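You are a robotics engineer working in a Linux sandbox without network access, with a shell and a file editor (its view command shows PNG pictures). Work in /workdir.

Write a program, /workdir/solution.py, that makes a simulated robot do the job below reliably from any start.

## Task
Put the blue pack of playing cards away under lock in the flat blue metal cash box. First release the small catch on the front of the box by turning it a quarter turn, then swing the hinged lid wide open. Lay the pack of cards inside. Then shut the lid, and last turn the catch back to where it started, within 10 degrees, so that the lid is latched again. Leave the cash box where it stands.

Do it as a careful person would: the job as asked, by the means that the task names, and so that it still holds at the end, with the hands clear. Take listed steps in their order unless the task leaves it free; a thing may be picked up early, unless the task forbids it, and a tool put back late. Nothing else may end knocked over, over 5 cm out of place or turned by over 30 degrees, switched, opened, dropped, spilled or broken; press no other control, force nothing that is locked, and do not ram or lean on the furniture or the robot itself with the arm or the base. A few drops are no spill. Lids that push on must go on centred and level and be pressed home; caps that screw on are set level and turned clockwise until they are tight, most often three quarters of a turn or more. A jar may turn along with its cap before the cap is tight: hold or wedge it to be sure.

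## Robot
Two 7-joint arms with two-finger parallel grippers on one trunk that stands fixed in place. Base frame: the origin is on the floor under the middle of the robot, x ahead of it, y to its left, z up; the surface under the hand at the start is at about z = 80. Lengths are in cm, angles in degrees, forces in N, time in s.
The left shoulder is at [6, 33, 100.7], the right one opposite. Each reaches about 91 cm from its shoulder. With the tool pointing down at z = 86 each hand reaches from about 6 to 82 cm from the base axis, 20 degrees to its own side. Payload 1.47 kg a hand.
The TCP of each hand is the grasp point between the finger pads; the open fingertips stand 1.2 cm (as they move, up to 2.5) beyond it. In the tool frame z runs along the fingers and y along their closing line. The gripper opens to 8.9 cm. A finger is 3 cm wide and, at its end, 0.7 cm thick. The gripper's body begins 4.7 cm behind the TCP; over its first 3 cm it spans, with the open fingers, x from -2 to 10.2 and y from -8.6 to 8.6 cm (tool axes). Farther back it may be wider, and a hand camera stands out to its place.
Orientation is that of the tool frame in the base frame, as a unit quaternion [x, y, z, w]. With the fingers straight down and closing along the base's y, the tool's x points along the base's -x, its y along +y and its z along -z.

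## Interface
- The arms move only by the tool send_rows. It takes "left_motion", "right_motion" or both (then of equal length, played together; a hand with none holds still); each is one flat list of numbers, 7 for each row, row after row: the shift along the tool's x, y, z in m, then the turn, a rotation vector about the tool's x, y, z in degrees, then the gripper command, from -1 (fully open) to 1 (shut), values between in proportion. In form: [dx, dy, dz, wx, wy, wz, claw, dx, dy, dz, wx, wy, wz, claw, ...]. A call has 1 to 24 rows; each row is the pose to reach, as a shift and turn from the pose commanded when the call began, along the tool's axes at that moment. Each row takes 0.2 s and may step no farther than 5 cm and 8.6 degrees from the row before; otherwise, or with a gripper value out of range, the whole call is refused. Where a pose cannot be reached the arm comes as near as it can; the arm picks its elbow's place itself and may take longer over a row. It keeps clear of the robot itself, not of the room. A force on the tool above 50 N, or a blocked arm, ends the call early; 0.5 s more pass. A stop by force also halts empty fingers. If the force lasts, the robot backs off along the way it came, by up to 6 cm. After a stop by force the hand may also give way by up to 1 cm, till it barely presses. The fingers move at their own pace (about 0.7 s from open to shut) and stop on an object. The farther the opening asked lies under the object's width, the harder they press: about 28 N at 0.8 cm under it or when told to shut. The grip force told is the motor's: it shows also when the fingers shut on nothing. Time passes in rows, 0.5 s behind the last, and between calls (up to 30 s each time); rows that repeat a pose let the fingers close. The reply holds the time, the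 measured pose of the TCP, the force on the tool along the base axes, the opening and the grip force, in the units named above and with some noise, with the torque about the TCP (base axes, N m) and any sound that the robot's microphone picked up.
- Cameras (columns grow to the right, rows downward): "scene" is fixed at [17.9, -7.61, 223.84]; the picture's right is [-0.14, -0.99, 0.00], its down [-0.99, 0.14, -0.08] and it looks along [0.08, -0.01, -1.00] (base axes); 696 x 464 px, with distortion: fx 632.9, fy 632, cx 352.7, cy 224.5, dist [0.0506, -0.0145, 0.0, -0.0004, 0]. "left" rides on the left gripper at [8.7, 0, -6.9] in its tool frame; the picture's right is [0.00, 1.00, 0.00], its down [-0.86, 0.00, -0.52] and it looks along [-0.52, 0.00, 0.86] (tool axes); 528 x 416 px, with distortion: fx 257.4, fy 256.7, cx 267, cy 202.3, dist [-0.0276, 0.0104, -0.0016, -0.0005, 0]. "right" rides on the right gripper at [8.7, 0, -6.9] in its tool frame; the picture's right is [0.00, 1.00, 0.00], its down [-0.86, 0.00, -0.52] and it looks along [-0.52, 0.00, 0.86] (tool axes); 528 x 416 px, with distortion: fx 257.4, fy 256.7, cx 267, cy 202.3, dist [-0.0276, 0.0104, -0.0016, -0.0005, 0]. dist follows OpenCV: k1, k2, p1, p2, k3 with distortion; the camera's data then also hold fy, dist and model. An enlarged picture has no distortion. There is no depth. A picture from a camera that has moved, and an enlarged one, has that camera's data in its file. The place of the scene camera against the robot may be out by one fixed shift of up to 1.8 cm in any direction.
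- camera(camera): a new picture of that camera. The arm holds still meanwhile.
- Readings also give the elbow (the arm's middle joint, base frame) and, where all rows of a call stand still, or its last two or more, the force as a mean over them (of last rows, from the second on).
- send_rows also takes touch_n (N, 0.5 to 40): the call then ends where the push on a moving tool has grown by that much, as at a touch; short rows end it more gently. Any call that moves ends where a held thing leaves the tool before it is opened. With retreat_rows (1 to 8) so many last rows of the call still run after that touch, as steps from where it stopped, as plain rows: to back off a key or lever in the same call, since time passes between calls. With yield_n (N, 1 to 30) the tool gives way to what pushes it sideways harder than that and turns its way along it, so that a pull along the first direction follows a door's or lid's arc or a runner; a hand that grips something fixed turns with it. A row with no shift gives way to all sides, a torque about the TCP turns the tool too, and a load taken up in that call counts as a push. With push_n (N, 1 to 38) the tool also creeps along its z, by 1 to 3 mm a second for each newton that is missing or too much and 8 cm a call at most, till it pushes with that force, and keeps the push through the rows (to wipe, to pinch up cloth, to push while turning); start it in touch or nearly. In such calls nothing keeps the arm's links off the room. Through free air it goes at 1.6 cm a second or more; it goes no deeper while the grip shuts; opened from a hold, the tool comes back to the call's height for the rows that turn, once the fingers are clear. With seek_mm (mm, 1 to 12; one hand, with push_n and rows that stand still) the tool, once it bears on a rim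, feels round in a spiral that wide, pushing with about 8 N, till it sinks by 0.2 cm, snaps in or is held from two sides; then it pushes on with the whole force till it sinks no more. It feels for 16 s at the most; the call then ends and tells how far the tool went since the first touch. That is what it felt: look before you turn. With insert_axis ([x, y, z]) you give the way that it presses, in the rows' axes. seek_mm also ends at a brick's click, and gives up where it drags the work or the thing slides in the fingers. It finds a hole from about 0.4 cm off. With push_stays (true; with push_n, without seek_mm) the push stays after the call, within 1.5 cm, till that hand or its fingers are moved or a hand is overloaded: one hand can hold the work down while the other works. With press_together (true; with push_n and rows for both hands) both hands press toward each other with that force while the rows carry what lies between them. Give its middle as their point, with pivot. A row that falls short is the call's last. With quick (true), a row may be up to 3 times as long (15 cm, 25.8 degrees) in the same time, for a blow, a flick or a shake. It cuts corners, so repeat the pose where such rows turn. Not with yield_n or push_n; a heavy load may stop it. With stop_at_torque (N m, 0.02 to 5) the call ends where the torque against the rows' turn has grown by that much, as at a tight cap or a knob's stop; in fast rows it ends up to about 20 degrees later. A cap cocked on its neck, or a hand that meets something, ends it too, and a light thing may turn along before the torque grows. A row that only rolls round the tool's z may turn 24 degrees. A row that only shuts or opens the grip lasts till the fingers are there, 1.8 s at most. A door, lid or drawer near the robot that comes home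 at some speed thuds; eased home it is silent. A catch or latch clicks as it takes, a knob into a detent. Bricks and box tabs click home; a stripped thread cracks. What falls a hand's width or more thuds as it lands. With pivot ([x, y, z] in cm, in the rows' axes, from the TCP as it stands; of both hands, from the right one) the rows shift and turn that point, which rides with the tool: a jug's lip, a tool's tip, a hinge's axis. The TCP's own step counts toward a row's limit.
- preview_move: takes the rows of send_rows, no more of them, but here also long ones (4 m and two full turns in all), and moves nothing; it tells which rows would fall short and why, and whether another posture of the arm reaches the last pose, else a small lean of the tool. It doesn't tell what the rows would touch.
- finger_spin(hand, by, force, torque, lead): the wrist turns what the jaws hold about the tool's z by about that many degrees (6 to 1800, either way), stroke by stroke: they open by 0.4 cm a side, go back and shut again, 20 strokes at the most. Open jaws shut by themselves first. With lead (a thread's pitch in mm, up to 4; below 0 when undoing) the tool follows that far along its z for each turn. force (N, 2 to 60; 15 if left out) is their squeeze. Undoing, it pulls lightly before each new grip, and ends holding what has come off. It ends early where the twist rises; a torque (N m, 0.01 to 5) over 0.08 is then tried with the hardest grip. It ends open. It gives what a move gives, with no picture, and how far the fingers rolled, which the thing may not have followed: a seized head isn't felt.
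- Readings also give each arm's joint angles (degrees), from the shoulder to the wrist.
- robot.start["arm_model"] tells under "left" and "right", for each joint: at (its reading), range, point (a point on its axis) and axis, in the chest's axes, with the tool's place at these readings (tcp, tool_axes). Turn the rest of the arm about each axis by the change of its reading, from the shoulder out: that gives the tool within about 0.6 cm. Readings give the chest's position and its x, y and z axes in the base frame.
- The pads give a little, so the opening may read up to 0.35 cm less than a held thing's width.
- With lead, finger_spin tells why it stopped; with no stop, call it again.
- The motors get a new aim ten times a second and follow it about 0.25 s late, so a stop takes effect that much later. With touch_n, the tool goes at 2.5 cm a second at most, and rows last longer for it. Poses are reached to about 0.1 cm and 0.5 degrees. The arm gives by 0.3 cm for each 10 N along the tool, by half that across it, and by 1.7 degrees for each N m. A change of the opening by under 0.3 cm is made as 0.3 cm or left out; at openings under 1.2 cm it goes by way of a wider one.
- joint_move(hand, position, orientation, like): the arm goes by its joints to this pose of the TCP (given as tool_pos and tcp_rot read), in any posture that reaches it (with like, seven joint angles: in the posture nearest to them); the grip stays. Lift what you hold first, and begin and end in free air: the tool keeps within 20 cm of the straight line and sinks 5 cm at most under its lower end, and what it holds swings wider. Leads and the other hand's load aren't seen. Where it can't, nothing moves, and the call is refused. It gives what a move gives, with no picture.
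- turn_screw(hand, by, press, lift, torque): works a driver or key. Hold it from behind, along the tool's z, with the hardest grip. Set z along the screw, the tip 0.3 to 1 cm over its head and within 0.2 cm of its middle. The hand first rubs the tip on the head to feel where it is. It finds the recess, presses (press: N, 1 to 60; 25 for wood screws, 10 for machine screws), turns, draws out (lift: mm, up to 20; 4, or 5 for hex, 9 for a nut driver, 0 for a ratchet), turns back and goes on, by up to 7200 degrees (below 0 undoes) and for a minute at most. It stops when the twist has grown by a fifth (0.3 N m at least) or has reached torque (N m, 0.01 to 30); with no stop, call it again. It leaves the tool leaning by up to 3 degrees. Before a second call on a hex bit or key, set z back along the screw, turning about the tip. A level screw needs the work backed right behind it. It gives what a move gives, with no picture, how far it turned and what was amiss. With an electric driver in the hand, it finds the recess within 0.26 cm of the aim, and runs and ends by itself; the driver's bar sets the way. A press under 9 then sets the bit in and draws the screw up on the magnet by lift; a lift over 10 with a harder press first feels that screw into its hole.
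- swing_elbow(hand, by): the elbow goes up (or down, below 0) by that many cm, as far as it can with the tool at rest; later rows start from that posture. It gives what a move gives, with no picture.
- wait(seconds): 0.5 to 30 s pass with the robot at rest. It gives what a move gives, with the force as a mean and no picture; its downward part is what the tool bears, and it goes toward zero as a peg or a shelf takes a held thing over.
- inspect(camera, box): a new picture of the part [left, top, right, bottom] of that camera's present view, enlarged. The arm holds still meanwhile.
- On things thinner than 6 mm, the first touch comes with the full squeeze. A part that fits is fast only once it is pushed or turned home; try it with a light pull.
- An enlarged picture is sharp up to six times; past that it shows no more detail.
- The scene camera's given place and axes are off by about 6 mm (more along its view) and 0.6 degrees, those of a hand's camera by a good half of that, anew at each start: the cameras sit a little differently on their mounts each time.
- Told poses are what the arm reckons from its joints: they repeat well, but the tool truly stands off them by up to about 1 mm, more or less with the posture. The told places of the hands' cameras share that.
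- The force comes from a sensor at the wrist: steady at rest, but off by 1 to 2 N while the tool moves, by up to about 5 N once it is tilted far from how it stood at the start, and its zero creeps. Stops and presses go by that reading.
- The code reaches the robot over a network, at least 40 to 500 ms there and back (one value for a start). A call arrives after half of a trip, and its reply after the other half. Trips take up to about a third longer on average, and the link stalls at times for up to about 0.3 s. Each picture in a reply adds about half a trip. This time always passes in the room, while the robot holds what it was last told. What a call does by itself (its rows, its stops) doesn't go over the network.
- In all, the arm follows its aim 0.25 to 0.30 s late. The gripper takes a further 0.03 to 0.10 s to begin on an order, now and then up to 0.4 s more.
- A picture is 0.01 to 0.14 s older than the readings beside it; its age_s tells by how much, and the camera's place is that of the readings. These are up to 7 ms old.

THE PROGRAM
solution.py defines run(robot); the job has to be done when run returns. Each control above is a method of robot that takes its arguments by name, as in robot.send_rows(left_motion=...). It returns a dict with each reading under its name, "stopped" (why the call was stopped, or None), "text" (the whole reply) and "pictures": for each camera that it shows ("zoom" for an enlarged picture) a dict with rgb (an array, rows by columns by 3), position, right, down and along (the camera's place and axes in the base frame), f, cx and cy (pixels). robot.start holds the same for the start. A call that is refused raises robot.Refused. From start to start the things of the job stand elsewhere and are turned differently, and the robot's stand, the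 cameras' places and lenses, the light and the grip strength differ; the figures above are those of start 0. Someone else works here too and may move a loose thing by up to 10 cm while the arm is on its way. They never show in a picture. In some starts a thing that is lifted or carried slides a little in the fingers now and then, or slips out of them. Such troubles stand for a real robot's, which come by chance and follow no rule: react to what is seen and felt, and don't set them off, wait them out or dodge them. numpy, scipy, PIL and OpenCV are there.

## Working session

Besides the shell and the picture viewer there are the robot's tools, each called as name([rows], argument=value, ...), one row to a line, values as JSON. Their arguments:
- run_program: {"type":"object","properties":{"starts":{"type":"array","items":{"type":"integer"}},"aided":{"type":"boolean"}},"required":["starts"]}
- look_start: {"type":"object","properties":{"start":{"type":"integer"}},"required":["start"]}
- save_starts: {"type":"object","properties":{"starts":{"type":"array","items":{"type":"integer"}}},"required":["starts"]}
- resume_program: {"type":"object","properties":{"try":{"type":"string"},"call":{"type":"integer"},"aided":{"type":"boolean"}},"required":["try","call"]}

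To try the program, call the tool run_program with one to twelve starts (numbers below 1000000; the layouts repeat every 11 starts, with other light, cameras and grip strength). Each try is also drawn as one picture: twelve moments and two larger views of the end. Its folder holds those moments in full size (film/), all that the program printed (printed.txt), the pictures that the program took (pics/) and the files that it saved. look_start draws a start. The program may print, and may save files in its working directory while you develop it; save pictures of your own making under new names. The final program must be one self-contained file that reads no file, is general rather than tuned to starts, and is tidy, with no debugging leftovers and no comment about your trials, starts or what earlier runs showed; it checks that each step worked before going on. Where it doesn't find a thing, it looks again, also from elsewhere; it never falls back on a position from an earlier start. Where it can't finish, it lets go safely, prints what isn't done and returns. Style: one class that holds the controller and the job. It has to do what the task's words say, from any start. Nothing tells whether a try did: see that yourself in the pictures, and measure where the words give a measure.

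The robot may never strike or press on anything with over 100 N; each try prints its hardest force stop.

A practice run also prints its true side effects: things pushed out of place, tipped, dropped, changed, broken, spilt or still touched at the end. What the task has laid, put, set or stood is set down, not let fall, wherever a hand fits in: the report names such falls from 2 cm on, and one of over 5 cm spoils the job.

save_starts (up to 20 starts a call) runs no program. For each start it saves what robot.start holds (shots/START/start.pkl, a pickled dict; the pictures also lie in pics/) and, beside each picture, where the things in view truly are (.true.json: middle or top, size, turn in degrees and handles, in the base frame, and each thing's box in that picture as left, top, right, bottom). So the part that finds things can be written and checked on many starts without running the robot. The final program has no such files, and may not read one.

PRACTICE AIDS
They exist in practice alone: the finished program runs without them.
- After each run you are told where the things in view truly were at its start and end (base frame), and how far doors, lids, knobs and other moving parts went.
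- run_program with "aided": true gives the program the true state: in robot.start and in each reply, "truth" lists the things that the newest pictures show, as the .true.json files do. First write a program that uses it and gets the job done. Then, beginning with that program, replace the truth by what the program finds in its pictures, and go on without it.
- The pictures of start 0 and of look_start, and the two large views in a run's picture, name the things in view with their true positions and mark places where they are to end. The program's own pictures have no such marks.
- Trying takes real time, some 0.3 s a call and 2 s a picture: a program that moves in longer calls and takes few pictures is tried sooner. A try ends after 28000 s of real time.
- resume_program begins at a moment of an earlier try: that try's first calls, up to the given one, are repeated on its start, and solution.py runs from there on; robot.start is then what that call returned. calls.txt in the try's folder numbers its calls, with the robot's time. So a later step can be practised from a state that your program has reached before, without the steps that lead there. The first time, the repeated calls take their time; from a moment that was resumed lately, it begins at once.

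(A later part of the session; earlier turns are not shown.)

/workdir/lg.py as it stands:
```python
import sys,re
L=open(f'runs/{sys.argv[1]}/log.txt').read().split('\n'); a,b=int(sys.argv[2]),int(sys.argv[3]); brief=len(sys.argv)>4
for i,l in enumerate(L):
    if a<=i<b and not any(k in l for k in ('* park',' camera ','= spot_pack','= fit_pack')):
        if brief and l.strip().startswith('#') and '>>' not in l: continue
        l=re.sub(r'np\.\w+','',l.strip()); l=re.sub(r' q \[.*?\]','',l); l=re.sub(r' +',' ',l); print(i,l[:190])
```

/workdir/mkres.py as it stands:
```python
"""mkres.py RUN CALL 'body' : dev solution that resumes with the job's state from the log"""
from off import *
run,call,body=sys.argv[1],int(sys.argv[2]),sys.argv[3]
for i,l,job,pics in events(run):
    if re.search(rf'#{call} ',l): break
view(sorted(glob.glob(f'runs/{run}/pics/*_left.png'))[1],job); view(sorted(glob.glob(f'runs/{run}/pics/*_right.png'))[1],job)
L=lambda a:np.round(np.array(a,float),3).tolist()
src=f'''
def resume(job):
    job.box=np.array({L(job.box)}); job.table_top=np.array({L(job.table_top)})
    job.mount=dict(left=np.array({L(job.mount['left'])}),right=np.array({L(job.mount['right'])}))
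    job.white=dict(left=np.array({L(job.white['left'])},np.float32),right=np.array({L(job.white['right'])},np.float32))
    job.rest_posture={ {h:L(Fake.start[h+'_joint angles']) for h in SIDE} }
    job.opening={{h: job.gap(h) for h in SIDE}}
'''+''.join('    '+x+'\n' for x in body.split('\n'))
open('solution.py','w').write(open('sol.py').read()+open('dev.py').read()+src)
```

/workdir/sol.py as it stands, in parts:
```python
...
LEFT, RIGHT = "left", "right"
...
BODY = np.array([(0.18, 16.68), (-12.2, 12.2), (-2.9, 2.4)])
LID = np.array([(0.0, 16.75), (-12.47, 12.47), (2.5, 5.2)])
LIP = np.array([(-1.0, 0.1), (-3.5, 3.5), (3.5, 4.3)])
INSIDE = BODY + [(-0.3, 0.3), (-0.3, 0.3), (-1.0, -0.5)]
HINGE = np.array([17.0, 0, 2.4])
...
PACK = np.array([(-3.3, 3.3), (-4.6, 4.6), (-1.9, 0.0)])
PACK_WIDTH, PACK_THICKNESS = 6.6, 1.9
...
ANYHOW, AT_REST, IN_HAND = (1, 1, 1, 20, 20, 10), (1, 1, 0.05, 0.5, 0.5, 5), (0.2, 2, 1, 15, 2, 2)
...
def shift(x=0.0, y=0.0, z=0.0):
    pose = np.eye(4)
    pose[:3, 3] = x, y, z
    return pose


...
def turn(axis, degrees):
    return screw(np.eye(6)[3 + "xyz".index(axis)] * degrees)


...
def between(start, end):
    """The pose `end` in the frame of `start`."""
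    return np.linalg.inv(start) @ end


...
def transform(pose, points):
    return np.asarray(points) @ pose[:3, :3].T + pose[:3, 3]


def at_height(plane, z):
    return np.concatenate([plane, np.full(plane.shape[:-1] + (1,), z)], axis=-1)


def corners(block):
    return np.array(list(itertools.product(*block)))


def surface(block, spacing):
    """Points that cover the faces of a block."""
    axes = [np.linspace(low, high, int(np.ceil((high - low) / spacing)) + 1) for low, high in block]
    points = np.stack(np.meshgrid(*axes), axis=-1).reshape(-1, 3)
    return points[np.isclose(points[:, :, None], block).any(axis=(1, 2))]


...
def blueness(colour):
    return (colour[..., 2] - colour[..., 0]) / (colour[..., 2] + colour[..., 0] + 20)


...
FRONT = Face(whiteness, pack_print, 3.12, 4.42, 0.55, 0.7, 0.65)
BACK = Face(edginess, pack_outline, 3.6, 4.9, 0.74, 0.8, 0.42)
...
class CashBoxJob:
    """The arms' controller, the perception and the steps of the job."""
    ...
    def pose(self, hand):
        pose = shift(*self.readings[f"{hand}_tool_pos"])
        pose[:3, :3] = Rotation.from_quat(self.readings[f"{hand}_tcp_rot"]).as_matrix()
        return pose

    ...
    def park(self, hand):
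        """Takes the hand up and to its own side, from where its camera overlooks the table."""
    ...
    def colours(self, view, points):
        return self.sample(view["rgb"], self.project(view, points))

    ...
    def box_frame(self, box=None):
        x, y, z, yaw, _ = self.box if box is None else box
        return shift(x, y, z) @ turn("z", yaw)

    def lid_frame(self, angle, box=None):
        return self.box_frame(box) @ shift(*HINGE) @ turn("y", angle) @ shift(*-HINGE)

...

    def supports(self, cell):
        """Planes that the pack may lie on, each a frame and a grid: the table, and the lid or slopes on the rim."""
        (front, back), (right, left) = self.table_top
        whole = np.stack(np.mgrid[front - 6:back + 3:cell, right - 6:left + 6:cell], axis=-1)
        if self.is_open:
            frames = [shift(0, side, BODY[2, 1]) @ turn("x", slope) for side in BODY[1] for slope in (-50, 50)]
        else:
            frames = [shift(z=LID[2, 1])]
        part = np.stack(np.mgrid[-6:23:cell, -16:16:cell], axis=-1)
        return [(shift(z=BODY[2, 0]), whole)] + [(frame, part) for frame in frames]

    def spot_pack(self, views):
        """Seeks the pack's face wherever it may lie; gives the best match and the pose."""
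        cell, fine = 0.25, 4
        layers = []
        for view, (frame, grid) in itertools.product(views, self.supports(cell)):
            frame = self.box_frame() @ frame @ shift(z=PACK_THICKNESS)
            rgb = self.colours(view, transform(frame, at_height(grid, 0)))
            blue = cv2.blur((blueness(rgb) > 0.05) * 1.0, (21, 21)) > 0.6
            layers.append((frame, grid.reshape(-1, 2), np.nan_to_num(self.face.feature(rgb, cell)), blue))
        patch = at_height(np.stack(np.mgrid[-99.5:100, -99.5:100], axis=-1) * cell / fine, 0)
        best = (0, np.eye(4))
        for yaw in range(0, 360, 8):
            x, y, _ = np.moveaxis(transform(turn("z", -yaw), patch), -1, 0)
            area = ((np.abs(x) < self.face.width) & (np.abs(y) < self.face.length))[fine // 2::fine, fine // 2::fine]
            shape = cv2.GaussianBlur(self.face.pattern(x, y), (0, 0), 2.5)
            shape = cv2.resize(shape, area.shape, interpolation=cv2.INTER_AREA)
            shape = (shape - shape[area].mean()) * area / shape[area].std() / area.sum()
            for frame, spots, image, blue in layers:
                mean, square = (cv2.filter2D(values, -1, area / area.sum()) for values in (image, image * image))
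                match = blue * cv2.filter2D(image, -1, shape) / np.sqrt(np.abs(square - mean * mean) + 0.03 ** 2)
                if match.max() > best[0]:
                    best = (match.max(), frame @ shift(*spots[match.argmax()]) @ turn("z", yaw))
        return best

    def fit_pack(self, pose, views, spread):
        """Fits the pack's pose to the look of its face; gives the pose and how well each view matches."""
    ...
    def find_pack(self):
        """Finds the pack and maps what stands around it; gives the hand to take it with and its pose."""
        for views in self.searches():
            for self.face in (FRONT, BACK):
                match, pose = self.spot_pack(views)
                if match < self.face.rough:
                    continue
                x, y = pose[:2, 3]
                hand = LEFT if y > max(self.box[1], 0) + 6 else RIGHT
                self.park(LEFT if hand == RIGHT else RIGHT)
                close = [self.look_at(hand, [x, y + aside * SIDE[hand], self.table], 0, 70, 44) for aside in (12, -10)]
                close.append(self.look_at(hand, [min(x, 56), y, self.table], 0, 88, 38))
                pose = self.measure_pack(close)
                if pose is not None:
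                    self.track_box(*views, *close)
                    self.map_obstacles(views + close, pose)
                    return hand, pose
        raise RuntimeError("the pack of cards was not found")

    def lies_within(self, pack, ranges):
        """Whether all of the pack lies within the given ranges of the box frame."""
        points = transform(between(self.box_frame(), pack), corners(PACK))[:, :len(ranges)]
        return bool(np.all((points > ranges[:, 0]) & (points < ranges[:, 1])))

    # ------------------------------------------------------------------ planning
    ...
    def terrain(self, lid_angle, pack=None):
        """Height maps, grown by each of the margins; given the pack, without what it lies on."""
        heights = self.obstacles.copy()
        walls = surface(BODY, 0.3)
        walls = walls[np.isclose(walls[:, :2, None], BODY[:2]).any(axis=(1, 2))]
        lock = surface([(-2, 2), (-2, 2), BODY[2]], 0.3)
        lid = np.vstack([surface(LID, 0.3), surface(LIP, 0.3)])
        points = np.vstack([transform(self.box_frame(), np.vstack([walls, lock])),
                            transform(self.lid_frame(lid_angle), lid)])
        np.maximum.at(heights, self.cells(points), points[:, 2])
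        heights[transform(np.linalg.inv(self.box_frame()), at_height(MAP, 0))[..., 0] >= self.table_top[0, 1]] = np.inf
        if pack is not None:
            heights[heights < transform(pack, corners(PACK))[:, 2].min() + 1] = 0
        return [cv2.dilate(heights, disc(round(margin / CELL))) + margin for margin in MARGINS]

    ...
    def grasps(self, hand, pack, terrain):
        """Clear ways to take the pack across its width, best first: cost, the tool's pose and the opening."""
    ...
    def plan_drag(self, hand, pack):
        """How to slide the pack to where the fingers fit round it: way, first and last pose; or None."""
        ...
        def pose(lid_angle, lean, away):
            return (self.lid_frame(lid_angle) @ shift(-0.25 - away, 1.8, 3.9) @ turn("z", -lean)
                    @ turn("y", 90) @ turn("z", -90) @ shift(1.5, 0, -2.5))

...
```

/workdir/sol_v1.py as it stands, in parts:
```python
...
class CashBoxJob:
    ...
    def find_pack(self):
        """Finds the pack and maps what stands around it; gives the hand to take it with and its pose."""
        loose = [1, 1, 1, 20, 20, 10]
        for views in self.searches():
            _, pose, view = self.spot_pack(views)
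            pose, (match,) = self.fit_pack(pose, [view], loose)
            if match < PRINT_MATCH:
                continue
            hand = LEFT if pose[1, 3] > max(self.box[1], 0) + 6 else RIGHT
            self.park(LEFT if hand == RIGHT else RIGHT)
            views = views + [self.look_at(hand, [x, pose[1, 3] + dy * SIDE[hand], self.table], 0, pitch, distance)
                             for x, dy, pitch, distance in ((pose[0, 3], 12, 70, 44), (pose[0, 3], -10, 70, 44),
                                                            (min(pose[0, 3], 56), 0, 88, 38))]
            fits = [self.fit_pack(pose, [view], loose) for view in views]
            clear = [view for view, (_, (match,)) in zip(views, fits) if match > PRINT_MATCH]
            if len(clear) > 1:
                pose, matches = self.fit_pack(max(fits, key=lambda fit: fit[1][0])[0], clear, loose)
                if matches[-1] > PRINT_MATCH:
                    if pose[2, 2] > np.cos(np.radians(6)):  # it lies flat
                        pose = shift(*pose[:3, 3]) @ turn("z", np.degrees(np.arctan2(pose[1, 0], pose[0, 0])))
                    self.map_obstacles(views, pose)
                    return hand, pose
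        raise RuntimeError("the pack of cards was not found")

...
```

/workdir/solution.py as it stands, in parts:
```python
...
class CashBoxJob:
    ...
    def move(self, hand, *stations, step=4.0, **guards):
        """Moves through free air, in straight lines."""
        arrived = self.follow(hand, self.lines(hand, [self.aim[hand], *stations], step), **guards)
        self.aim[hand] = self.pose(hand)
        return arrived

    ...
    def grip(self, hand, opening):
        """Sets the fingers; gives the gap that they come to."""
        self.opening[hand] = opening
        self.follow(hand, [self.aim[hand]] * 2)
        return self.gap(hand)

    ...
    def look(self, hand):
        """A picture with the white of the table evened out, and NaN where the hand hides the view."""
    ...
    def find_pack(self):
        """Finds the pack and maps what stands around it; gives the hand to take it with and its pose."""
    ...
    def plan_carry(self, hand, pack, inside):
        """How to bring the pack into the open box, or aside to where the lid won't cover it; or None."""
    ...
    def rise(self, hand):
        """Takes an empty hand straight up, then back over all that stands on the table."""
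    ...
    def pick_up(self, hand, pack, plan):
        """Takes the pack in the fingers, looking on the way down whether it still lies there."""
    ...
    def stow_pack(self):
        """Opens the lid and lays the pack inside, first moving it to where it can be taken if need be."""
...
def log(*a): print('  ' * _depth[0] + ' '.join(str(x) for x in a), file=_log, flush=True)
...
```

```bash
cd /workdir && python lg.py 023_start17 138 260 b; ls runs/023_start17/pics | grep png | tail -50 | tr '\n' ' '; cat off.py mont.py
```

```text
138 * rise right
143 DROP -1 -170 {'name': 'pack of cards', 'centre': [51.3, -20.7, 84.6], 'size': [6.6, 9.2, 1.9], 'yaw': -170.0, 'tilt': 64, 'foot_top_z': [80.0, 89.1]}
144 * find_pack
233 Traceback (most recent call last):
234 File "solution.py", line 1145, in run
235 if 'resume' in globals(): resume(job)
236 ~~~~~~^^^^^
237 File "solution.py", line 1163, in resume
238 job.stow_pack(); print('recovered in',_calls[0]-n)
239 ~~~~~~~~~~~~~^^
240 File "solution.py", line 867, in stow_pack
241 hand, pack = self.find_pack()
242 ~~~~~~~~~~~~~~^^
243 File "solution.py", line 1124, in g
244 try: r = f(self, *a, **k)
245 ~^^^^^^^^^^^^^^^
246 File "solution.py", line 623, in find_pack
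247 raise RuntimeError("the pack of cards was not found")
248 RuntimeError: the pack of cards was not found
249 
250 
113_left.png 114_right.png 117_right.png 119_right.png 121_right.png 129_right.png 131_right.png 134_right.png 136_right.png 139_right.png 151_left.png 152_right.png 154_right.png 156_right.png 159_right.png 163_left.png 164_right.png 167_right.png 169_right.png 171_right.png 178_right.png 180_right.png 183_right.png 191_right.png 196_left.png 197_right.png 199_right.png 201_right.png 203_right.png 206_right.png 208_right.png 214_left.png 216_left.png 218_left.png 220_right.png 226_right.png 228_right.png 230_right.png 232_right.png 238_left.png 240_left.png 242_left.png 245_left.png """offline replay helpers"""
import re,glob,pickle,json,sys,numpy as np,cv2,importlib
import sol
from sol import *
np.set_printoptions(precision=2,suppress=True,linewidth=170)
class Fake:
    start=pickle.load(open('shots/0/start.pkl','rb')); Refused=Exception
import warnings; warnings.filterwarnings('ignore')
_st=Fake.start; _p=_st['pictures']['left']; _t=shift(*_p['position']); _t[:3,:3]=np.column_stack([_p['right'],_p['down'],_p['along']])
CAM=between(CashBoxJob(Fake).pose('left'),_t); GAPS={}
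def view(f,job,gap=None):
    p=json.load(open(f.replace('.png','.json'))); told=shift(*p['position']); told[:3,:3]=np.column_stack([p['right'],p['down'],p['along']])
    hand='left' if 'left' in f else 'right'; tool=told@np.linalg.inv(CAM)
    if hand not in job.white:
        first=sorted(glob.glob(f.rsplit('/',1)[0]+f'/*_{hand}.png'))[1]
        if first!=f: view(first,job)
    job.readings.update({hand+'_tool_pos':tool[:3,3],hand+'_tcp_rot':Rotation.from_matrix(tool[:3,:3]).as_quat(),hand+'_finger_gap':GAPS.get(f,8.9) if gap is None else gap})
    class R:
        def camera(s,camera): return {'pictures':{hand:dict(p,rgb=cv2.imread(f)[:,:,::-1],file=f)}}
    job.robot=R(); return job.look(hand)
def nums(s): return np.array([float(x) for x in re.findall(r'-?\d+\.?\d*(?:e-?\d+)?',s)])
def events(run):
    """yields (line no, line, job state before the line, pictures so far)"""
    pics=sorted(glob.glob(f'runs/{run}/pics/*.png'))[3:]; job=CashBoxJob(Fake); n=0; edges=[]; gaps=dict(l=8.9,r=8.9)
    for i,l in enumerate(open(f'runs/{run}/log.txt').read().split('\n')):
        m=re.search(r' ([lr]) \d+ \[.* gap (\S+)',l)
        if m: gaps[m[1]]=float(m[2])
        if ' camera ' in l: GAPS[pics[n]]=gaps['l' if 'left' in l else 'r']; n+=1
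        yield i,l,job,pics[:n]
        if 'fit_box' in l:
            job.box=nums(l.split('[')[1].split(']')[0])
            if "'left': " in l:
                m=nums(l.split("'left': ")[1]); job.mount={'left':m[:6],'right':m[6:12]}
        if '= wall' in l: job.table_top=np.array([(0,float(l.split()[-1])),(-29,40)])
        if '= edge' in l:
            edges.append(float(l.split()[-1]))
            if len(edges)==3: job.table_top=np.array([(0,8.6+edges[0]),(-edges[2],edges[1])])
def overlay(job,v,box,reach=2,scale=2):
    cam=job.camera(v); parts=job.box_corners(box); blends,normals,seen,found=job.trace_outline(v,cam,parts,reach)
    exp=job.pixels(v,job.sight(cam,np.tensordot(blends,parts,2))); e=((exp-seen)*normals).sum(1)
    im=cv2.resize((255*(np.nan_to_num(v['rgb'][:,:,::-1]).clip(0,255)/255)**0.7).astype(np.uint8),None,fx=scale,fy=scale,interpolation=cv2.INTER_CUBIC)
    for p,f,ee in zip(exp,found,e): cv2.circle(im,tuple(int(x*scale+scale/2) for x in p),1,(0,0,255) if not f else (0,255,0) if abs(ee)<1.5 else (0,255,255),-1)
    return im
import sys,cv2,numpy as np
out=sys.argv[1]; cols=int(sys.argv[2]); fs=sys.argv[3:]
ims=[cv2.imread(f) for f in fs]
h=max(i.shape[0] for i in ims); w=max(i.shape[1] for i in ims)
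ims=[cv2.putText(cv2.copyMakeBorder(i,0,h-i.shape[0],0,w-i.shape[1],0),f.split('/')[-1],(4,14),0,0.5,(0,0,255),1) for i,f in zip(ims,fs)]
while len(ims)%cols: ims.append(np.zeros_like(ims[0]))
cv2.imwrite(out,np.vstack([np.hstack(ims[i:i+cols]) for i in range(0,len(ims),cols)]))
```

```bash
cd /workdir && P=runs/023_start17/pics; python mont.py m.png 3 $P/196_left.png $P/197_right.png $P/199_right.png $P/201_right.png $P/203_right.png $P/206_right.png $P/208_right.png $P/220_right.png $P/226_right.png; sed -n 144,232p runs/023_start17/log.txt | grep -v "send_\|joint\|park" | cut -c1-150 | head -60
```

```text
DROP -1 -170 {'name': 'pack of cards', 'centre': [51.3, -20.7, 84.6], 'size': [6.6, 9.2, 1.9], 'yaw': -170.0, 'tilt': 64, 'foot_top_z': [80.0, 89.1]}
* find_pack
  #73 camera {'camera': 'left'}
  #74 camera {'camera': 'right'}
  = spot_pack [0.60,<[57.61 -2.76 98.58] yaw -74.8 tilt 50.0>] (2.2s) 
  #76 camera {'camera': 'right'}
  #78 camera {'camera': 'right'}
  #80 camera {'camera': 'right'}
  = spot_pack [0.47,<[69.1  -6.83 81.89] yaw -56.2 tilt 0.0>] (3.5s) 
  = fit_pack [<[68.83 -6.84 82.18] yaw -54.9 tilt 16.5>,[0.5]] (0.1s) 
  = fit_pack [<[68.16 -8.22 81.  ] yaw -57.0 tilt 13.0>,[0.07]] (0.1s) 
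  = fit_pack [<[68.83 -7.07 81.52] yaw -51.6 tilt 17.8>,[-0.03]] (0.1s) 
  = spot_pack [0.67,<[ 81.03 -29.37  81.89] yaw 87.8 tilt 0.0>] (2.3s) 
  #82 camera {'camera': 'right'}
  = spot_pack [0.45,<[69.11 -4.58 81.89] yaw 79.8 tilt 0.0>] (1.2s) 
  = spot_pack [0.65,<[ 52.81 -20.74  85.56] yaw -161.3 tilt 50.0>] (1.2s) 
  #84 camera {'camera': 'right'}
  = spot_pack [0.55,<[66.9   9.43 81.89] yaw -32.2 tilt 0.0>] (1.3s) 
  #89 camera {'camera': 'left'}
  #91 camera {'camera': 'left'}
  #93 camera {'camera': 'left'}
  = spot_pack [0.44,<[61.35 -6.31 81.89] yaw -0.2 tilt 0.0>] (3.8s) 
  = fit_pack [<[61.27 -6.55 81.91] yaw 5.8 tilt 12.3>,[0.41]] (0.1s) 
  = fit_pack [<[61.4  -6.26 81.9 ] yaw 2.2 tilt 15.4>,[0.4]] (0.1s) 
  = fit_pack [<[61.   -6.1  81.62] yaw -0.7 tilt 20.1>,[0.39]] (0.1s) 
  = spot_pack [0.63,<[46.9   7.7  90.34] yaw -177.6 tilt 50.0>] (1.3s) 
  #95 camera {'camera': 'right'}
  = spot_pack [0.64,<[63.36 -2.94 98.77] yaw 99.1 tilt 50.0>] (1.3s) 
  #100 camera {'camera': 'right'}
  #102 camera {'camera': 'right'}
  #104 camera {'camera': 'right'}
  = spot_pack [0.47,<[ 79.75 -37.12  81.89] yaw -128.2 tilt 0.0>] (3.6s) 
  = fit_pack [<[ 80.25 -36.22  82.31] yaw -128.3 tilt 29.9>,[0.04]] (0.1s) 
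  = fit_pack [<[ 79.68 -37.28  82.36] yaw -128.1 tilt 20.8>,[0.5]] (0.1s) 
  = fit_pack [<[ 79.3  -37.15  81.62] yaw -125.2 tilt 18.8>,[0.13]] (0.1s) 
  = spot_pack [0.63,<[ 81.53 -27.62  81.89] yaw 87.8 tilt 0.0>] (1.2s) 
  #106 camera {'camera': 'right'}
  = spot_pack [0.54,<[ 53.81 -18.28  81.89] yaw -24.2 tilt 0.0>] (1.2s) 
  = spot_pack [0.60,<[ 72.28 -28.09  81.89] yaw 95.8 tilt 0.0>] (1.2s) 
  #111 camera {'camera': 'left'}
  = spot_pack [0.46,<[ 61.33 -12.56  81.89] yaw -0.2 tilt 0.0>] (1.2s) 
  = spot_pack [0.65,<[ 53.55 -21.7   84.41] yaw -161.3 tilt 50.0>] (1.2s) 
  #113 camera {'camera': 'left'}
  = spot_pack [0.44,<[ 60.56 -19.55  81.89] yaw -0.2 tilt 0.0>] (1.2s) 
  = spot_pack [0.68,<[ 46.56 -20.26  81.89] yaw -88.2 tilt 0.0>] (1.2s) 
  #115 camera {'camera': 'left'}
  = spot_pack [0.45,<[ 61.58 -12.31  81.89] yaw -0.2 tilt 0.0>] (1.2s) 
  = spot_pack [0.55,<[46.12 -1.26 81.89] yaw -0.2 tilt 0.0>] (1.2s) 
  #117 camera {'camera': 'left'}
  = spot_pack [0.40,<[63.86 -3.28 77.32] yaw 154.8 tilt 50.0>] (1.3s) 
  = spot_pack [0.42,<[ 84.83 -14.63  81.89] yaw -136.2 tilt 0.0>] (1.2s) 
```

View /workdir/m.png

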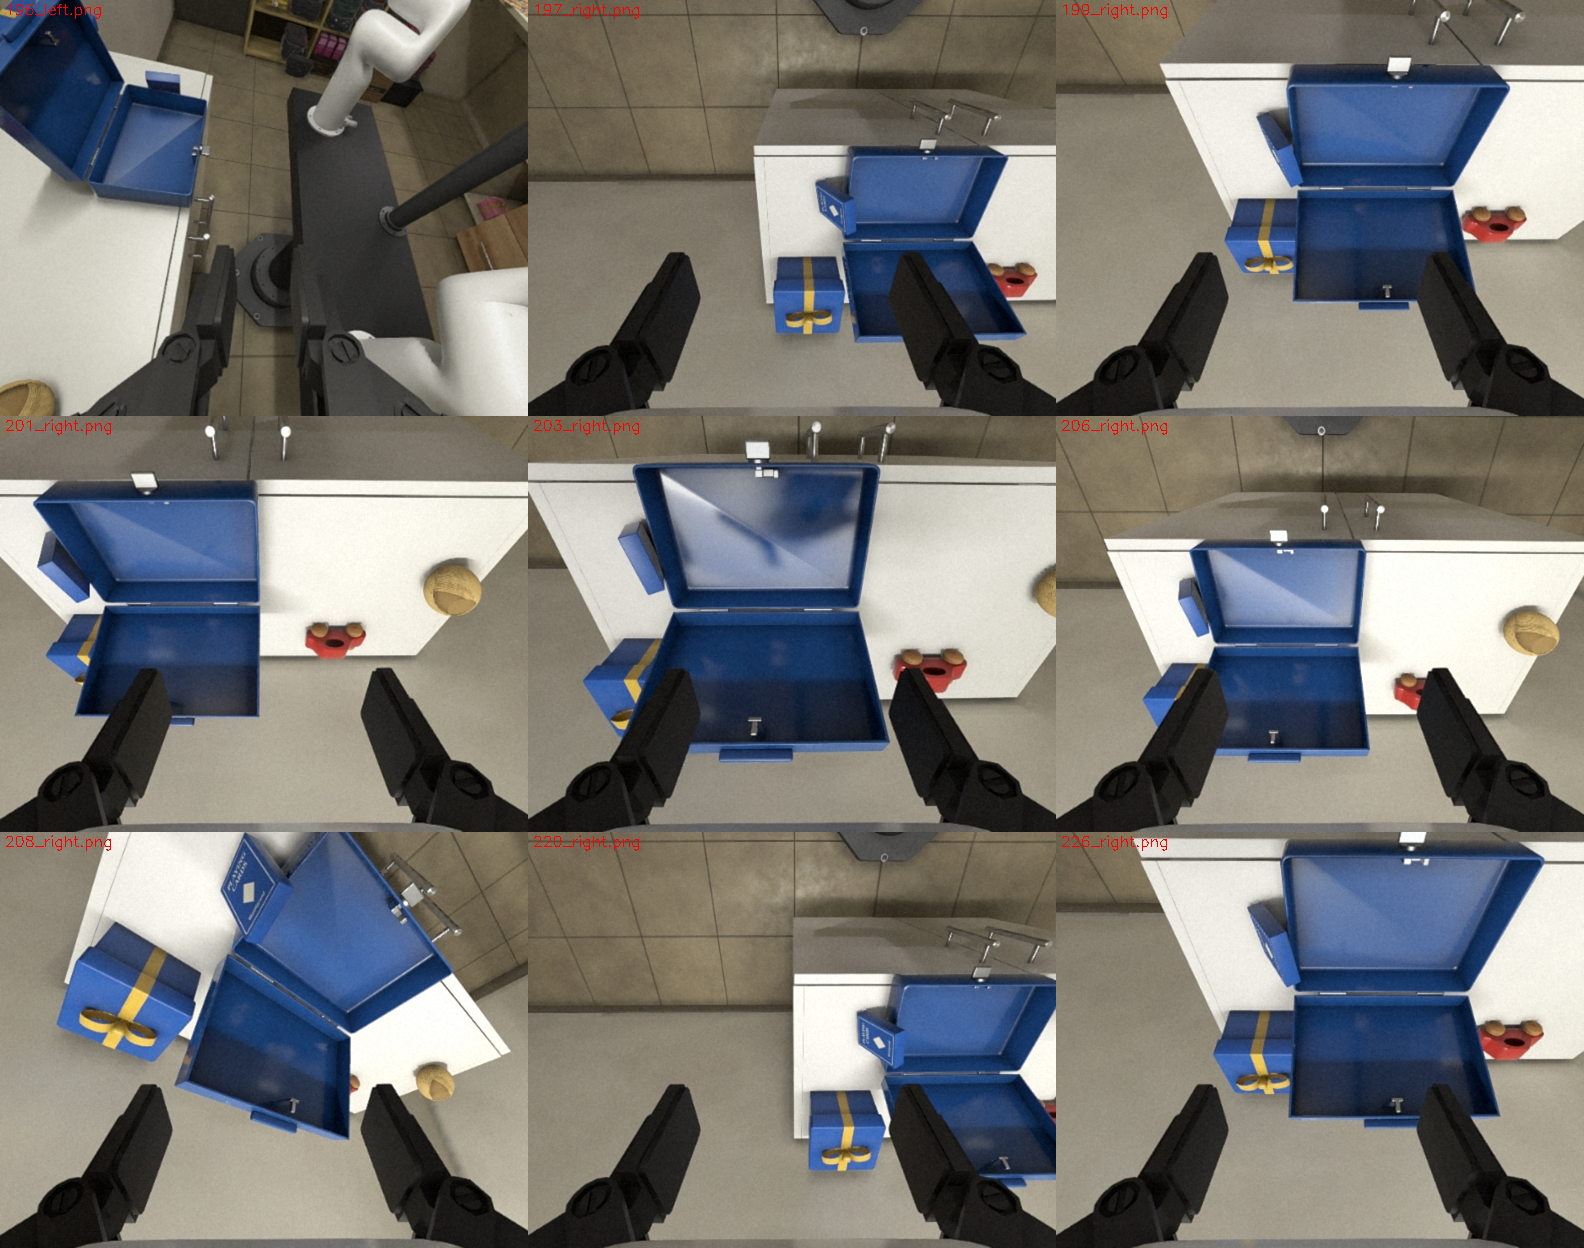

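```bash
cd /workdir && cp sol.py sol_v4pre.py && cat > ed11.py <<'EOF'
s=open('sol.py').read()
def rep(a,b):
    global s
    assert s.count(a)==1,(s.count(a),a)
    s=s.replace(a,b)
a=s.index('    def supports(self, cell):'); b=s.index('        patch = at_height(np.stack(np.mgrid[-99.5:100')
s=s[:a]+'''    def supports(self):
        """What the pack may lie on: the table, and the lid or slopes on the rim; each a frame and x, y ranges."""
        table = (shift(z=BODY[2, 0]), self.table_top)
        if not self.is_open:
            return [table, (shift(z=LID[2, 1]), LID[:2])]
        return [table] + [(shift(0, side, BODY[2, 1]) @ turn("x", slope), [BODY[0], (-4, 4)])
                          for side in BODY[1] for slope in (-62, -38, 38, 62)]

    def spot_pack(self, views):
        """Seeks the pack's face wherever it may lie; gives the best match and the pose."""
        cell, fine, border = 0.25, 4, 6
        layers = []
        for view, (frame, ranges) in itertools.product(views, self.supports()):
            frame = self.box_frame() @ frame @ shift(z=PACK_THICKNESS)
            grid = np.stack(np.mgrid[[slice(low - border, high + border, cell) for low, high in ranges]], axis=-1)
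            rgb = self.colours(view, transform(frame, at_height(grid, 0)))
            likely = within(grid, ranges) & (cv2.blur((blueness(rgb) > 0.05) * 1.0, (21, 21)) > 0.6)
            if likely.any():
                layers.append((frame, grid.reshape(-1, 2), np.nan_to_num(self.face.feature(rgb, cell)), likely))
'''+s[b:]
rep('''            for frame, spots, image, blue in layers:''','''            for frame, spots, image, likely in layers:''')
rep('''match = blue * cv2.filter2D(image, -1, shape) / np.sqrt(np.abs(square - mean * mean) + 0.03 ** 2)''','''match = likely * cv2.filter2D(image, -1, shape) / np.sqrt(np.abs(square - mean * mean) + 0.03 ** 2)''')
rep('''def corners(block):''','''def within(points, ranges):
    low, high = np.transpose(ranges)
    return np.all((points > low) & (points < high), axis=-1)


def corners(block):''')
rep('''        points = transform(between(self.box_frame(), pack), corners(PACK))[:, :len(ranges)]
        return bool(np.all((points > ranges[:, 0]) & (points < ranges[:, 1])))
''','''        points = transform(between(self.box_frame(), pack), corners(PACK))
        return bool(within(points[:, :len(ranges)], ranges).all())
''')
rep('''                x, y = pose[:2, 3]
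                hand = LEFT if y > max(self.box[1], 0) + 6 else RIGHT
                self.park(LEFT if hand == RIGHT else RIGHT)
''','''                hand = LEFT if pose[1, 3] > max(self.box[1], 0) + 6 else RIGHT
                self.park(LEFT if hand == RIGHT else RIGHT)
                x, y, _ = transform(pose, [0, 0, 20])  # a leaning pack is looked at from the side that it faces
''')
open('sol.py','w').write(s)
EOF
python ed11.py && cat > t11.py <<'EOF'
from off import *
import time
job=CashBoxJob(Fake)
job.box=np.array([41.66, -6.29, 82.9, 0.01, 104.82]); job.table_top=np.array([[0.0, 41.1], [-28.0, 50.5]])
job.mount=dict(left=np.array([0.14, -0.5, 0.52, 0.01, -0.1, -0.04]),right=np.array([-0.06, -0.02, -0.13, -0.14, 0.39, 0.05]))
job.white=dict(left=np.array([195.0, 193.0, 179.0],np.float32),right=np.array([171.0, 165.0, 150.0],np.float32))
for f in sorted(glob.glob('runs/023_start17/pics/*.png'))[-19:]:
    v=view(f,job)
    for job.face in (FRONT,BACK):
        t=time.time(); m,p=job.spot_pack([v]); q,(mm,)=job.fit_pack(p,[v],ANYHOW)
        print(f[-13:],'F' if job.face is FRONT else 'B',round(m,2),p[:3,3],round(np.degrees(np.arccos(p[2,2]))),'fit',round(mm,2),q[:3,3],round(np.degrees(np.arccos(q[2,2]))),round(time.time()-t,1))
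EOF
python t11.py
```

```text
/196_left.png F 0.48 [ 67.41 -22.29  81.9 ] 0 fit 0.54 [ 67.04 -22.15  81.96] 21 1.7
/196_left.png B 0.58 [51.91 -8.04 81.9 ] 0 fit 0.58 [51.91 -7.99 82.2 ] 7 1.8
197_right.png F 0.6 [ 52.09 -21.34  83.98] 62 fit 0.83 [ 52.13 -21.38  83.68] 65 1.7
197_right.png B 0.66 [ 80.91 -29.28  81.9 ] 0 fit 0.78 [ 79.28 -29.27  83.15] 11 1.8
199_right.png F 0.47 [68.91 -6.79 81.9 ] 0 fit 0.5 [68.79 -6.84 82.17] 15 1.7
199_right.png B 0.55 [47.91  0.21 81.9 ] 0 fit 0.64 [47.51 -0.05 82.16] 9 1.7
201_right.png F 0.45 [ 62.41 -17.29  81.9 ] 0 fit 0.43 [ 62.03 -17.59  82.3 ] 17 1.8
201_right.png B 0.58 [48.16  2.46 81.9 ] 0 fit 0.56 [48.63  1.97 81.11] 5 2.0
203_right.png F 0.43 [69.91 -5.04 81.9 ] 0 fit 0.44 [69.61 -5.14 82.33] 8 1.8
203_right.png B 0.72 [53.91  0.46 81.9 ] 0 fit 0.74 [53.76  0.38 81.96] 3 1.8
206_right.png F 0.44 [69.16 -4.54 81.9 ] 0 fit 0.46 [68.87 -4.66 82.11] 4 1.8
206_right.png B 0.62 [ 52.84 -20.64  85.31] 62 fit 0.64 [ 52.9  -20.88  84.99] 65 2.1
208_right.png F 0.72 [ 51.84 -21.34  83.98] 62 fit 0.92 [ 51.72 -21.44  83.91] 64 1.8
208_right.png B 0.62 [ 70.91 -29.03  81.9 ] 0 fit 0.68 [ 70.77 -28.94  81.9 ] 12 1.7
/214_left.png F 0.42 [61.41 -1.04 81.9 ] 0 fit 0.38 [61.25 -1.07 82.12] 18 1.2
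/214_left.png B 0.52 [52.16  0.96 81.9 ] 0 fit 0.5 [51.34  1.31 82.69] 8 1.2
/216_left.png F 0.44 [ 61.41 -16.54  81.9 ] 0 fit 0.42 [ 61.14 -16.75  82.28] 12 1.7
/216_left.png B 0.66 [ 53.09 -21.63  85.26] 38 fit 0.73 [ 52.87 -21.55  85.35] 38 1.7
/218_left.png F 0.44 [69.91 -2.54 81.9 ] 0 fit 0.48 [69.47 -2.44 82.27] 6 1.8
/218_left.png B 0.6 [52.41  2.21 81.9 ] 0 fit 0.59 [52.09  2.19 82.36] 6 1.8
220_right.png F 0.7 [ 52.09 -21.22  84.21] 62 fit 0.88 [ 52.12 -21.14  83.76] 63 1.6
220_right.png B 0.63 [ 81.41 -27.53  81.9 ] 0 fit 0.81 [ 81.18 -27.62  82.  ] 9 1.7
226_right.png F 0.46 [ 61.66 -10.79  81.9 ] 0 fit 0.43 [ 61.73 -10.92  81.67] 5 1.6
226_right.png B 0.56 [47.41  0.46 81.9 ] 0 fit 0.66 [46.98 -0.51 82.76] 10 1.7
228_right.png F 0.45 [ 61.66 -17.04  81.9 ] 0 fit 0.43 [ 61.18 -17.18  82.44] 11 1.8
228_right.png B 0.59 [47.84  3.17 85.57] 38 fit 0.65 [46.14  3.87 87.63] 56 1.8
230_right.png F 0.42 [ 60.91 -12.29  81.9 ] 0 fit 0.43 [ 60.84 -12.37  81.6 ] 18 1.7
230_right.png B 0.72 [53.91  0.46 81.9 ] 0 fit 0.73 [53.77  0.23 82.18] 4 1.7
232_right.png F 0.72 [ 51.84 -21.22  84.21] 62 fit 0.93 [ 51.87 -21.22  83.9 ] 63 1.5
232_right.png B 0.6 [ 72.16 -28.28  81.9 ] 0 fit 0.77 [ 72.8  -28.22  80.4 ] 14 1.6
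/238_left.png F 0.45 [ 61.41 -12.54  81.9 ] 0 fit 0.42 [ 61.34 -13.    81.94] 18 1.7
/238_left.png B 0.64 [ 53.34 -20.99  84.65] 62 fit 0.64 [ 53.27 -21.28  84.46] 65 1.7
/240_left.png F 0.44 [ 60.66 -19.54  81.9 ] 0 fit 0.46 [ 60.35 -19.79  82.11] 13 1.8
/240_left.png B 0.67 [ 46.41 -20.29  81.9 ] 0 fit 0.71 [ 46.42 -19.96  82.18] 2 1.8
/242_left.png F 0.45 [ 61.66 -12.29  81.9 ] 0 fit 0.47 [ 61.26 -12.69  82.32] 18 1.3
/242_left.png B 0.55 [46.41 -1.29 81.9 ] 0 fit 0.54 [46.18 -1.49 81.97] 3 1.3
/245_left.png F 0.36 [57.59  4.7  87.07] 62 fit 0.41 [57.7   4.46 86.67] 57 1.3
/245_left.png B 0.37 [ 74.66 -10.03  81.9 ] 0 fit 0.38 [74.22 -9.86 82.19] 3 1.3
```

```bash
cd /workdir && python mkres.py 018_start17 89 "CASES=[(-1,-170,8.6),(4,-170,8.6),(-2,-150,8.6),(-0.3,-110,8.6),(-2,-100,8.6),(0.3,-80,8.6),(-0.5,-140,8.6),(-2.5,-180,8.6)]
$(cat body1.txt)" && python -c "import ast;ast.parse(open('solution.py').read())"
```

```text
(no output)
```

resume_program(try="018_start17", call=89, aided=true)

```text
start 17: the program ran to its end; ended at 448 s after 184 calls; force stops 0; side effects: card deck was dropped, not set down; pack of cards was let fall 6 cm into its place; picture: runs/024_start17/film.png
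truly, at the start (base frame, cm): cash box catch middle [41.5, -6.0, 83.3], turned to 0.0 degrees (shut 0.0, open 90.0); cash box lid middle [49.6, -6.2, 87.5], turned to -0.0 degrees (shut 0.0, open 105.0); pack of cards middle [49.9, -27.5, 80.9], turned -137.0 degrees; cash box middle [50.3, -6.2, 82.6], turned -90.0 degrees
truly, at the end (base frame, cm): cash box catch middle [41.5, -5.9, 82.8], turned to 90.0 degrees (shut 0.0, open 90.0); cash box lid middle [63.1, -6.2, 93.4], turned to 105.0 degrees (shut 0.0, open 105.0); pack of cards middle [50.0, -10.6, 81.3], turned 178.0 degrees; cash box top [50.0, -6.2, 80.4], turned -90.0 degrees; cash box middle [50.3, -6.2, 82.6], turned -90.0 degrees; box lid middle [74.0, -25.0, 89.7], turned 90.0 degrees; ball of jute twine middle [57.0, 37.0, 83.7], turned 90.0 degrees; gift box middle [74.0, -25.0, 84.8], turned 90.0 degrees
truly, parts that move: cash box catch turns from 0 (shut) to 90 (open) degrees: 0 at the start, 0 to 90 on the way, 90 at the end; cash box lid turns from 0 (shut) to 105 (open) degrees: -0 at the start, -0 to 105 on the way, 105 at the end; right stock cupboard door turns from 0 (shut) to 108 (open) degrees: 0 at the start, 0 to 0 on the way, 0 at the end
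drop -1 -170 -> [ 8.34 -0.04 -1.58] -89.0 0 [6.6, 9.2, 1.9] call 68 recovered in 44
drop 4 -170 -> [ 8.33 -7.23 -1.57] 178.0 0 [6.6, 9.2, 1.9] call 140 recovered in 33
Traceback (most recent call last):
  File "solution.py", line 1149, in run
    if 'resume' in globals(): resume(job)
                              ~~~~~~^^^^^
  File "solution.py", line 1163, in resume
    assert job.pick_up(hand,pack,plan)
           ~~~~~~~~~~~^^^^^^^^^^^^^^^^
  File "solution.py", line 1128, in g
    try: r = f(self, *a, **k)
             ~^^^^^^^^^^^^^^^
  File "solution.py", line 805, in pick_up
    if not self.move(hand, *plan.way_in):
                            ^^^^^^^^^^^
AttributeError: 'NoneType' object has no attribute 'way_in'
```

```bash
cd /workdir && grep -n DROP runs/024_start17/log.txt | cut -c1-60; python lg.py 024_start17 283 420 | cut -c1-170
```

```text
144:DROP -1 -170 {'name': 'pack of cards', 'centre': [49.9, 
291:DROP 4 -170 {'name': 'pack of cards', 'centre': [49.9, -
283 #136 send_ r 12 [50.15, -14.49, 89.4] F [0.4, -0.6, -1.0] gap 6.6
284 #137 send_ r 2 [50.16, -14.41, 89.42] F [0.4, -0.8, -0.2] gap 8.53
285 * rise right
286 #138 send_ r 2 [50.08, -14.46, 96.02] F [0.8, -0.5, -0.2] gap 8.53
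287 #139 send_ r 17 [45.56, -14.53, 109.96] F [0.4, -0.9, -0.4] gap 8.53
288 #140 send_ r 2 [45.58, -14.53, 109.99] F [0.3, -1.0, -0.2] gap 8.88
290 DROP 4 -170 {'name': 'pack of cards', 'centre': [49.9, -13.5, 81.3], 'size': [6.6, 9.2, 1.9], 'yaw': 178.0, 'tilt': 0, 'foot_top_z': [80.4, 82.3]}
291 * find_pack
294 #142 send_ r 5 [36.24, -27.84, 116.05] F [0.2, -0.6, -0.1] gap 8.88
295 #143 joint r 0 [36.02, -27.93, 115.96] F [0.5, -0.8, -0.4] gap 8.88
296 #144 send_ r 2 [36.03, -28.05, 115.97] F [0.4, -0.5, -0.1] gap 8.88
301 #147 send_ r 4 [31.13, -26.03, 109.13] F [0.4, -0.4, -0.2] gap 8.88
303 #149 send_ r 7 [31.12, -4.06, 109.21] F [0.7, -0.3, -0.6] gap 8.88
305 #151 send_ r 5 [43.65, -14.04, 108.1] F [0.3, -0.8, -0.1] gap 8.88
312 = fit_box True [ 41.58 -6.23 82.88 -0.22 104.82] truth [41.6, -6.3, 82.9] -90.0 105.0 catch 90.0
313 = find_pack [right,<[ 49.9 -13.67 82.22] yaw 177.8 tilt 0.0>] (6.6s) ('truth', [49.9, -13.5, 81.3], 178.0, 0)
314 * plan_carry right <[ 49.9 -13.67 82.22] yaw 177.8 tilt 0.0>
315 * plan_drag right <[ 49.9 -13.67 82.22] yaw 177.8 tilt 0.0>
316 #153 preview every row is in reach
317 = plan_drag [[<[ 43.65 -14.04 97.34] yaw -179.8 tilt 2.1>,<[ 49.9 -13.67 97.28] yaw 180.0 tilt 0.0>],<[ 49.9 -13.67 84.67] yaw 180.0 tilt 0.0>,<[ 49.9 -10.67 84.67] y
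318 * drag right [<[ 43.65 -14.04 97.34] yaw -179.8 tilt 2.1>,<[ 49.9 -13.67 97.28] yaw 180.0 tilt 0.0>] <[ 49.9 -13.67 84.67] yaw 180.0 tilt 0.0> <[ 49.9 -10.67 84.67] y
319 #154 send_ r 5 [49.87, -13.61, 97.23] F [0.7, -1.1, 0.0] gap 8.88
320 #155 send_ r 2 [49.83, -13.64, 97.23] F [0.7, -0.8, -0.1] gap 0.0
321 #156 send_ r 24 [49.86, -13.68, 87.82] F [0.7, -0.7, 0.0] gap 0.0
322 #157 send_ r 4 [49.82, -13.67, 86.21] F [0.5, -0.9, 0.0] gap 0.0
323 #158 send_ r 12 [49.93, -13.69, 84.67] F [0.4, -0.7, 0.3] gap 0.0 >>["stopped in row 11 (right hand): the force on the tool changed by as much as was asked; the comma
324 #159 send_ r 9 [50.0, -10.8, 84.66] F [-0.7, -3.5, 5.6] gap 0.0
325 * rise right
326 #160 send_ r 3 [49.93, -10.74, 95.74] F [0.2, -0.5, -0.4] gap 0.0
327 #161 send_ r 7 [45.49, -10.83, 109.84] F [0.3, -0.4, -0.6] gap 0.0
328 #162 send_ r 2 [45.58, -10.84, 109.92] F [0.1, -0.6, -0.1] gap 8.88
329 * find_pack
332 #163 send_ r 6 [36.07, -27.98, 115.99] F [0.2, -0.9, -0.6] gap 8.88
333 #164 joint r 0 [35.96, -28.02, 116.0] F [0.4, -1.0, -0.4] gap 8.88
334 #165 send_ r 2 [35.96, -27.99, 116.01] F [0.3, -1.1, -0.4] gap 8.88
339 #168 send_ r 4 [31.44, -22.49, 109.1] F [0.5, -0.7, -0.2] gap 8.88
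341 #170 send_ r 7 [31.46, -0.52, 109.18] F [-0.1, 0.0, -0.5] gap 8.88
343 #172 send_ r 5 [43.69, -10.63, 108.06] F [0.4, -0.6, -0.7] gap 8.84
350 = fit_box True [ 41.6 -6.23 82.87 -0.2 104.82] truth [41.6, -6.3, 82.9] -90.0 105.0 catch 90.0
351 = find_pack [right,<[ 50. -10.74 82.22] yaw 177.8 tilt 0.0>] (6.7s) ('truth', [50.0, -10.6, 81.3], 178.0, 0)
352 * plan_carry right <[ 50. -10.74 82.22] yaw 177.8 tilt 0.0>
353 * plan_drag right <[ 50. -10.74 82.22] yaw 177.8 tilt 0.0>
354 * find_pack
357 #174 send_ r 6 [36.1, -27.97, 116.1] F [0.8, -0.2, -0.6] gap 8.88
358 #175 joint r 0 [35.97, -27.99, 116.0] F [0.1, -0.4, -0.5] gap 8.88
359 #176 send_ r 2 [35.97, -28.0, 116.0] F [0.2, -0.5, -0.4] gap 8.88
364 #179 send_ r 4 [31.22, -23.06, 109.11] F [0.5, -0.4, 0.0] gap 8.88
366 #181 send_ r 7 [31.13, -0.86, 109.24] F [0.4, -0.4, -0.1] gap 8.84
368 #183 send_ r 6 [43.64, -11.07, 108.12] F [0.3, -0.5, -0.6] gap 8.84
375 = fit_box True [ 41.59 -6.21 82.88 -0.3 104.82] truth [41.6, -6.3, 82.9] -90.0 105.0 catch 90.0
376 = find_pack [right,<[ 49.97 -10.76 82.25] yaw 177.6 tilt 0.0>] (6.3s) ('truth', [50.0, -10.6, 81.3], 178.0, 0)
377 * plan_carry right <[ 49.97 -10.76 82.25] yaw 177.6 tilt 0.0> True
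378 * pick_up right <[ 49.97 -10.76 82.25] yaw 177.6 tilt 0.0> None
379 Traceback (most recent call last):
380 File "solution.py", line 1149, in run
381 if 'resume' in globals(): resume(job)
382 ~~~~~~^^^^^
383 File "solution.py", line 1163, in resume
384 assert job.pick_up(hand,pack,plan)
385 ~~~~~~~~~~~^^^^^^^^^^^^^^^^
386 File "solution.py", line 1128, in g
387 try: r = f(self, *a, **k)
388 ~^^^^^^^^^^^^^^^
389 File "solution.py", line 805, in pick_up
390 if not self.move(hand, *plan.way_in):
391 ^^^^^^^^^^^
392 AttributeError: 'NoneType' object has no attribute 'way_in'
393 
394 
```

```bash
cd /workdir && cat > ed12.py <<'EOF'
s=open('sol.py').read()
def rep(a,b):
    global s
    assert s.count(a)==1,(s.count(a),a)
    s=s.replace(a,b)
rep('''        walls = surface(BODY, 0.3)
        walls = walls[np.isclose(walls[:, :2, None], BODY[:2]).any(axis=(1, 2))]
        lock = surface([(-2, 2), (-2, 2), BODY[2]], 0.3)
        lid = np.vstack([surface(LID, 0.3), surface(LIP, 0.3)])
        points = np.vstack([transform(self.box_frame(), np.vstack([walls, lock])),
                            transform(self.lid_frame(lid_angle), lid)])
''','''        body = np.vstack([surface(BODY, 0.3, open_face=TOP), surface(LOCK, 0.3)])
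        lid = np.vstack([surface(LID, 0.3, open_face=BOTTOM), surface(LIP, 0.3), surface(HOOK, 0.3)])
        points = np.vstack([transform(self.box_frame(), body[body[:, 2] > BODY[2, 0]]),
                            transform(self.lid_frame(lid_angle), lid)])
''')
rep('''def surface(block, spacing):
    """Points that cover the faces of a block."""
    axes = [np.linspace(low, high, int(np.ceil((high - low) / spacing)) + 1) for low, high in block]
    points = np.stack(np.meshgrid(*axes), axis=-1).reshape(-1, 3)
    return points[np.isclose(points[:, :, None], block).any(axis=(1, 2))]
''','''def surface(block, spacing, bottom=True, top=True):
    """Points that cover the faces of a block, which may be open at its bottom or top."""
    axes = [np.linspace(low, high, int(np.ceil((high - low) / spacing)) + 1) for low, high in block]
    points = np.stack(np.meshgrid(*axes), axis=-1).reshape(-1, 3)
    on_faces = np.isclose(points[:, :, None], block) & [(True, True), (True, True), (bottom, top)]
    return points[on_faces.any(axis=(1, 2))]
''')
s=s.replace('surface(BODY, 0.3, open_face=TOP)','surface(BODY, 0.3, bottom=False, top=False)').replace('open_face=BOTTOM','bottom=False').replace('body[body[:, 2] > BODY[2, 0]]','body')
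rep('''        points = np.vstack([transform(self.box_frame(), body),
                            transform(self.lid_frame(lid_angle), lid)])
''','''        points = np.vstack([transform(self.box_frame(), body), transform(self.lid_frame(lid_angle), lid)])
''')
rep('''INSIDE = BODY''','''LOCK = np.array([(-2.0, 2.0), (-2.0, 2.0), (-2.9, 2.4)])
HOOK = np.array([(0.3, 3.0), (-1.5, 1.5), (0.0, 2.5)])
INSIDE = BODY''')
open('sol.py','w').write(s)
EOF
cat > t12.py <<'EOF'
from off import *
job=CashBoxJob(Fake)
job.box=np.array([41.66, -6.29, 82.9, 0.01, 105.]); job.table_top=np.array([[0.0, 41.1], [-28.0, 50.5]])
job.approach=lambda *a: [np.eye(4)]
rng=np.random.default_rng(0); res=[]
while len(res)<40:
    u,v,yaw=rng.uniform(3,14),rng.uniform(-9,3),rng.uniform(0,180)
    p=job.box_frame()@shift(u,v,BODY[2,0]+2.2)@turn('z',yaw)
    if not job.lies_within(p,BODY[:2]+[(0.2,-0.2)]*2): continue
    g=job.grasps(RIGHT,p,job.terrain(105,p))
    r='G' if g else 'D' if job.plan_drag(RIGHT,p) else '-'
    res.append(r)
    if r!='G': print(r,round(u,1),round(v,1),round(yaw),flush=True)
print({k:res.count(k) for k in 'GD-'})
EOF
(time timeout 280 python t12.py) 2>&1 | tail -32 | tr '\n' ';'; python ed12.py; echo; (time timeout 280 python t12.py) 2>&1 | tail -32| tr '\n' ';'
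```

```text
D 10.0 -5.8 7;D 6.3 -3.9 5;- 9.8 -4.4 179;D 10.6 -4.3 24;D 8.3 1.7 168;D 5.6 1.5 11;D 6.7 -7.2 81;D 11.8 -6.2 9;- 7.5 -6.6 16;- 7.7 -1.6 179;D 12.5 2.8 172;D 11.3 -2.8 167;D 6.8 -3.8 174;D 9.5 1.2 26;D 7.5 1.9 8;D 10.2 -5.7 126;D 6.4 -5.8 155;D 9.4 -6.7 95;- 9.4 -1.8 173;D 4.9 -4.3 11;D 11.4 2.0 23;D 11.9 -3.1 178;{'G': 18, 'D': 18, '-': 4};;real	0m5.722s;user	0m5.712s;sys	0m0.158s;
D 10.0 -5.8 7;D 6.3 -3.9 5;D 9.8 -4.4 179;D 5.6 1.5 11;D 6.7 -7.2 81;D 11.8 -6.2 9;D 7.5 -6.6 16;D 7.7 -1.6 179;D 12.5 2.8 172;D 11.3 -2.8 167;D 6.8 -3.8 174;D 7.5 1.9 8;D 10.2 -5.7 126;D 6.4 -5.8 155;D 9.4 -6.7 95;D 4.9 -4.3 11;D 11.4 2.0 23;D 11.9 -3.1 178;{'G': 22, 'D': 18, '-': 0};;real	0m4.773s;user	0m4.833s;sys	0m0.144s;
```

```bash
cd /workdir && cat > body1.txt <<'EOF'
job.stow_pack()
for dv,yaw,u in CASES:
    for _ in range(3):
        hand,pack=job.find_pack(); plan=job.plan_carry(hand,pack,True)
        if job.pick_up(hand,pack,plan): break
        job.rise(hand)
    job.move(hand,shift(z=7)@job.aim[hand])
    job.move(hand,job.box_frame()@shift(u,-12.2+dv,6.2)@turn('z',yaw)@np.linalg.inv(plan.held)); job.grip(hand,8.5); job.rise(hand)
    n=_calls[0]; job.look(hand); P=_truth.get('pack of cards'); log('DROP',dv,yaw,P); print('drop',dv,yaw,'->',transform(np.linalg.inv(job.box_frame()),P['centre']),P['yaw'],P['tilt'],'call',n,end=' ')
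    job.stow_pack(); P=_truth.get('pack of cards'); print('recovered in',_calls[0]-n,P['centre'],P['yaw'])
EOF
python mkres.py 018_start17 89 "CASES=[(4,-170,8.6),(-1.2,-170,8.6),(-2,-150,8.6),(-0.3,-110,8.6),(-2,-100,8.6),(0.3,-80,8.6),(-0.5,-140,8.6),(-2.5,-180,8.6),(9,-175,10),(7,-160,6.5)]
$(cat body1.txt)" && python -c "import ast;ast.parse(open('solution.py').read())"
```

```text
(no output)
```

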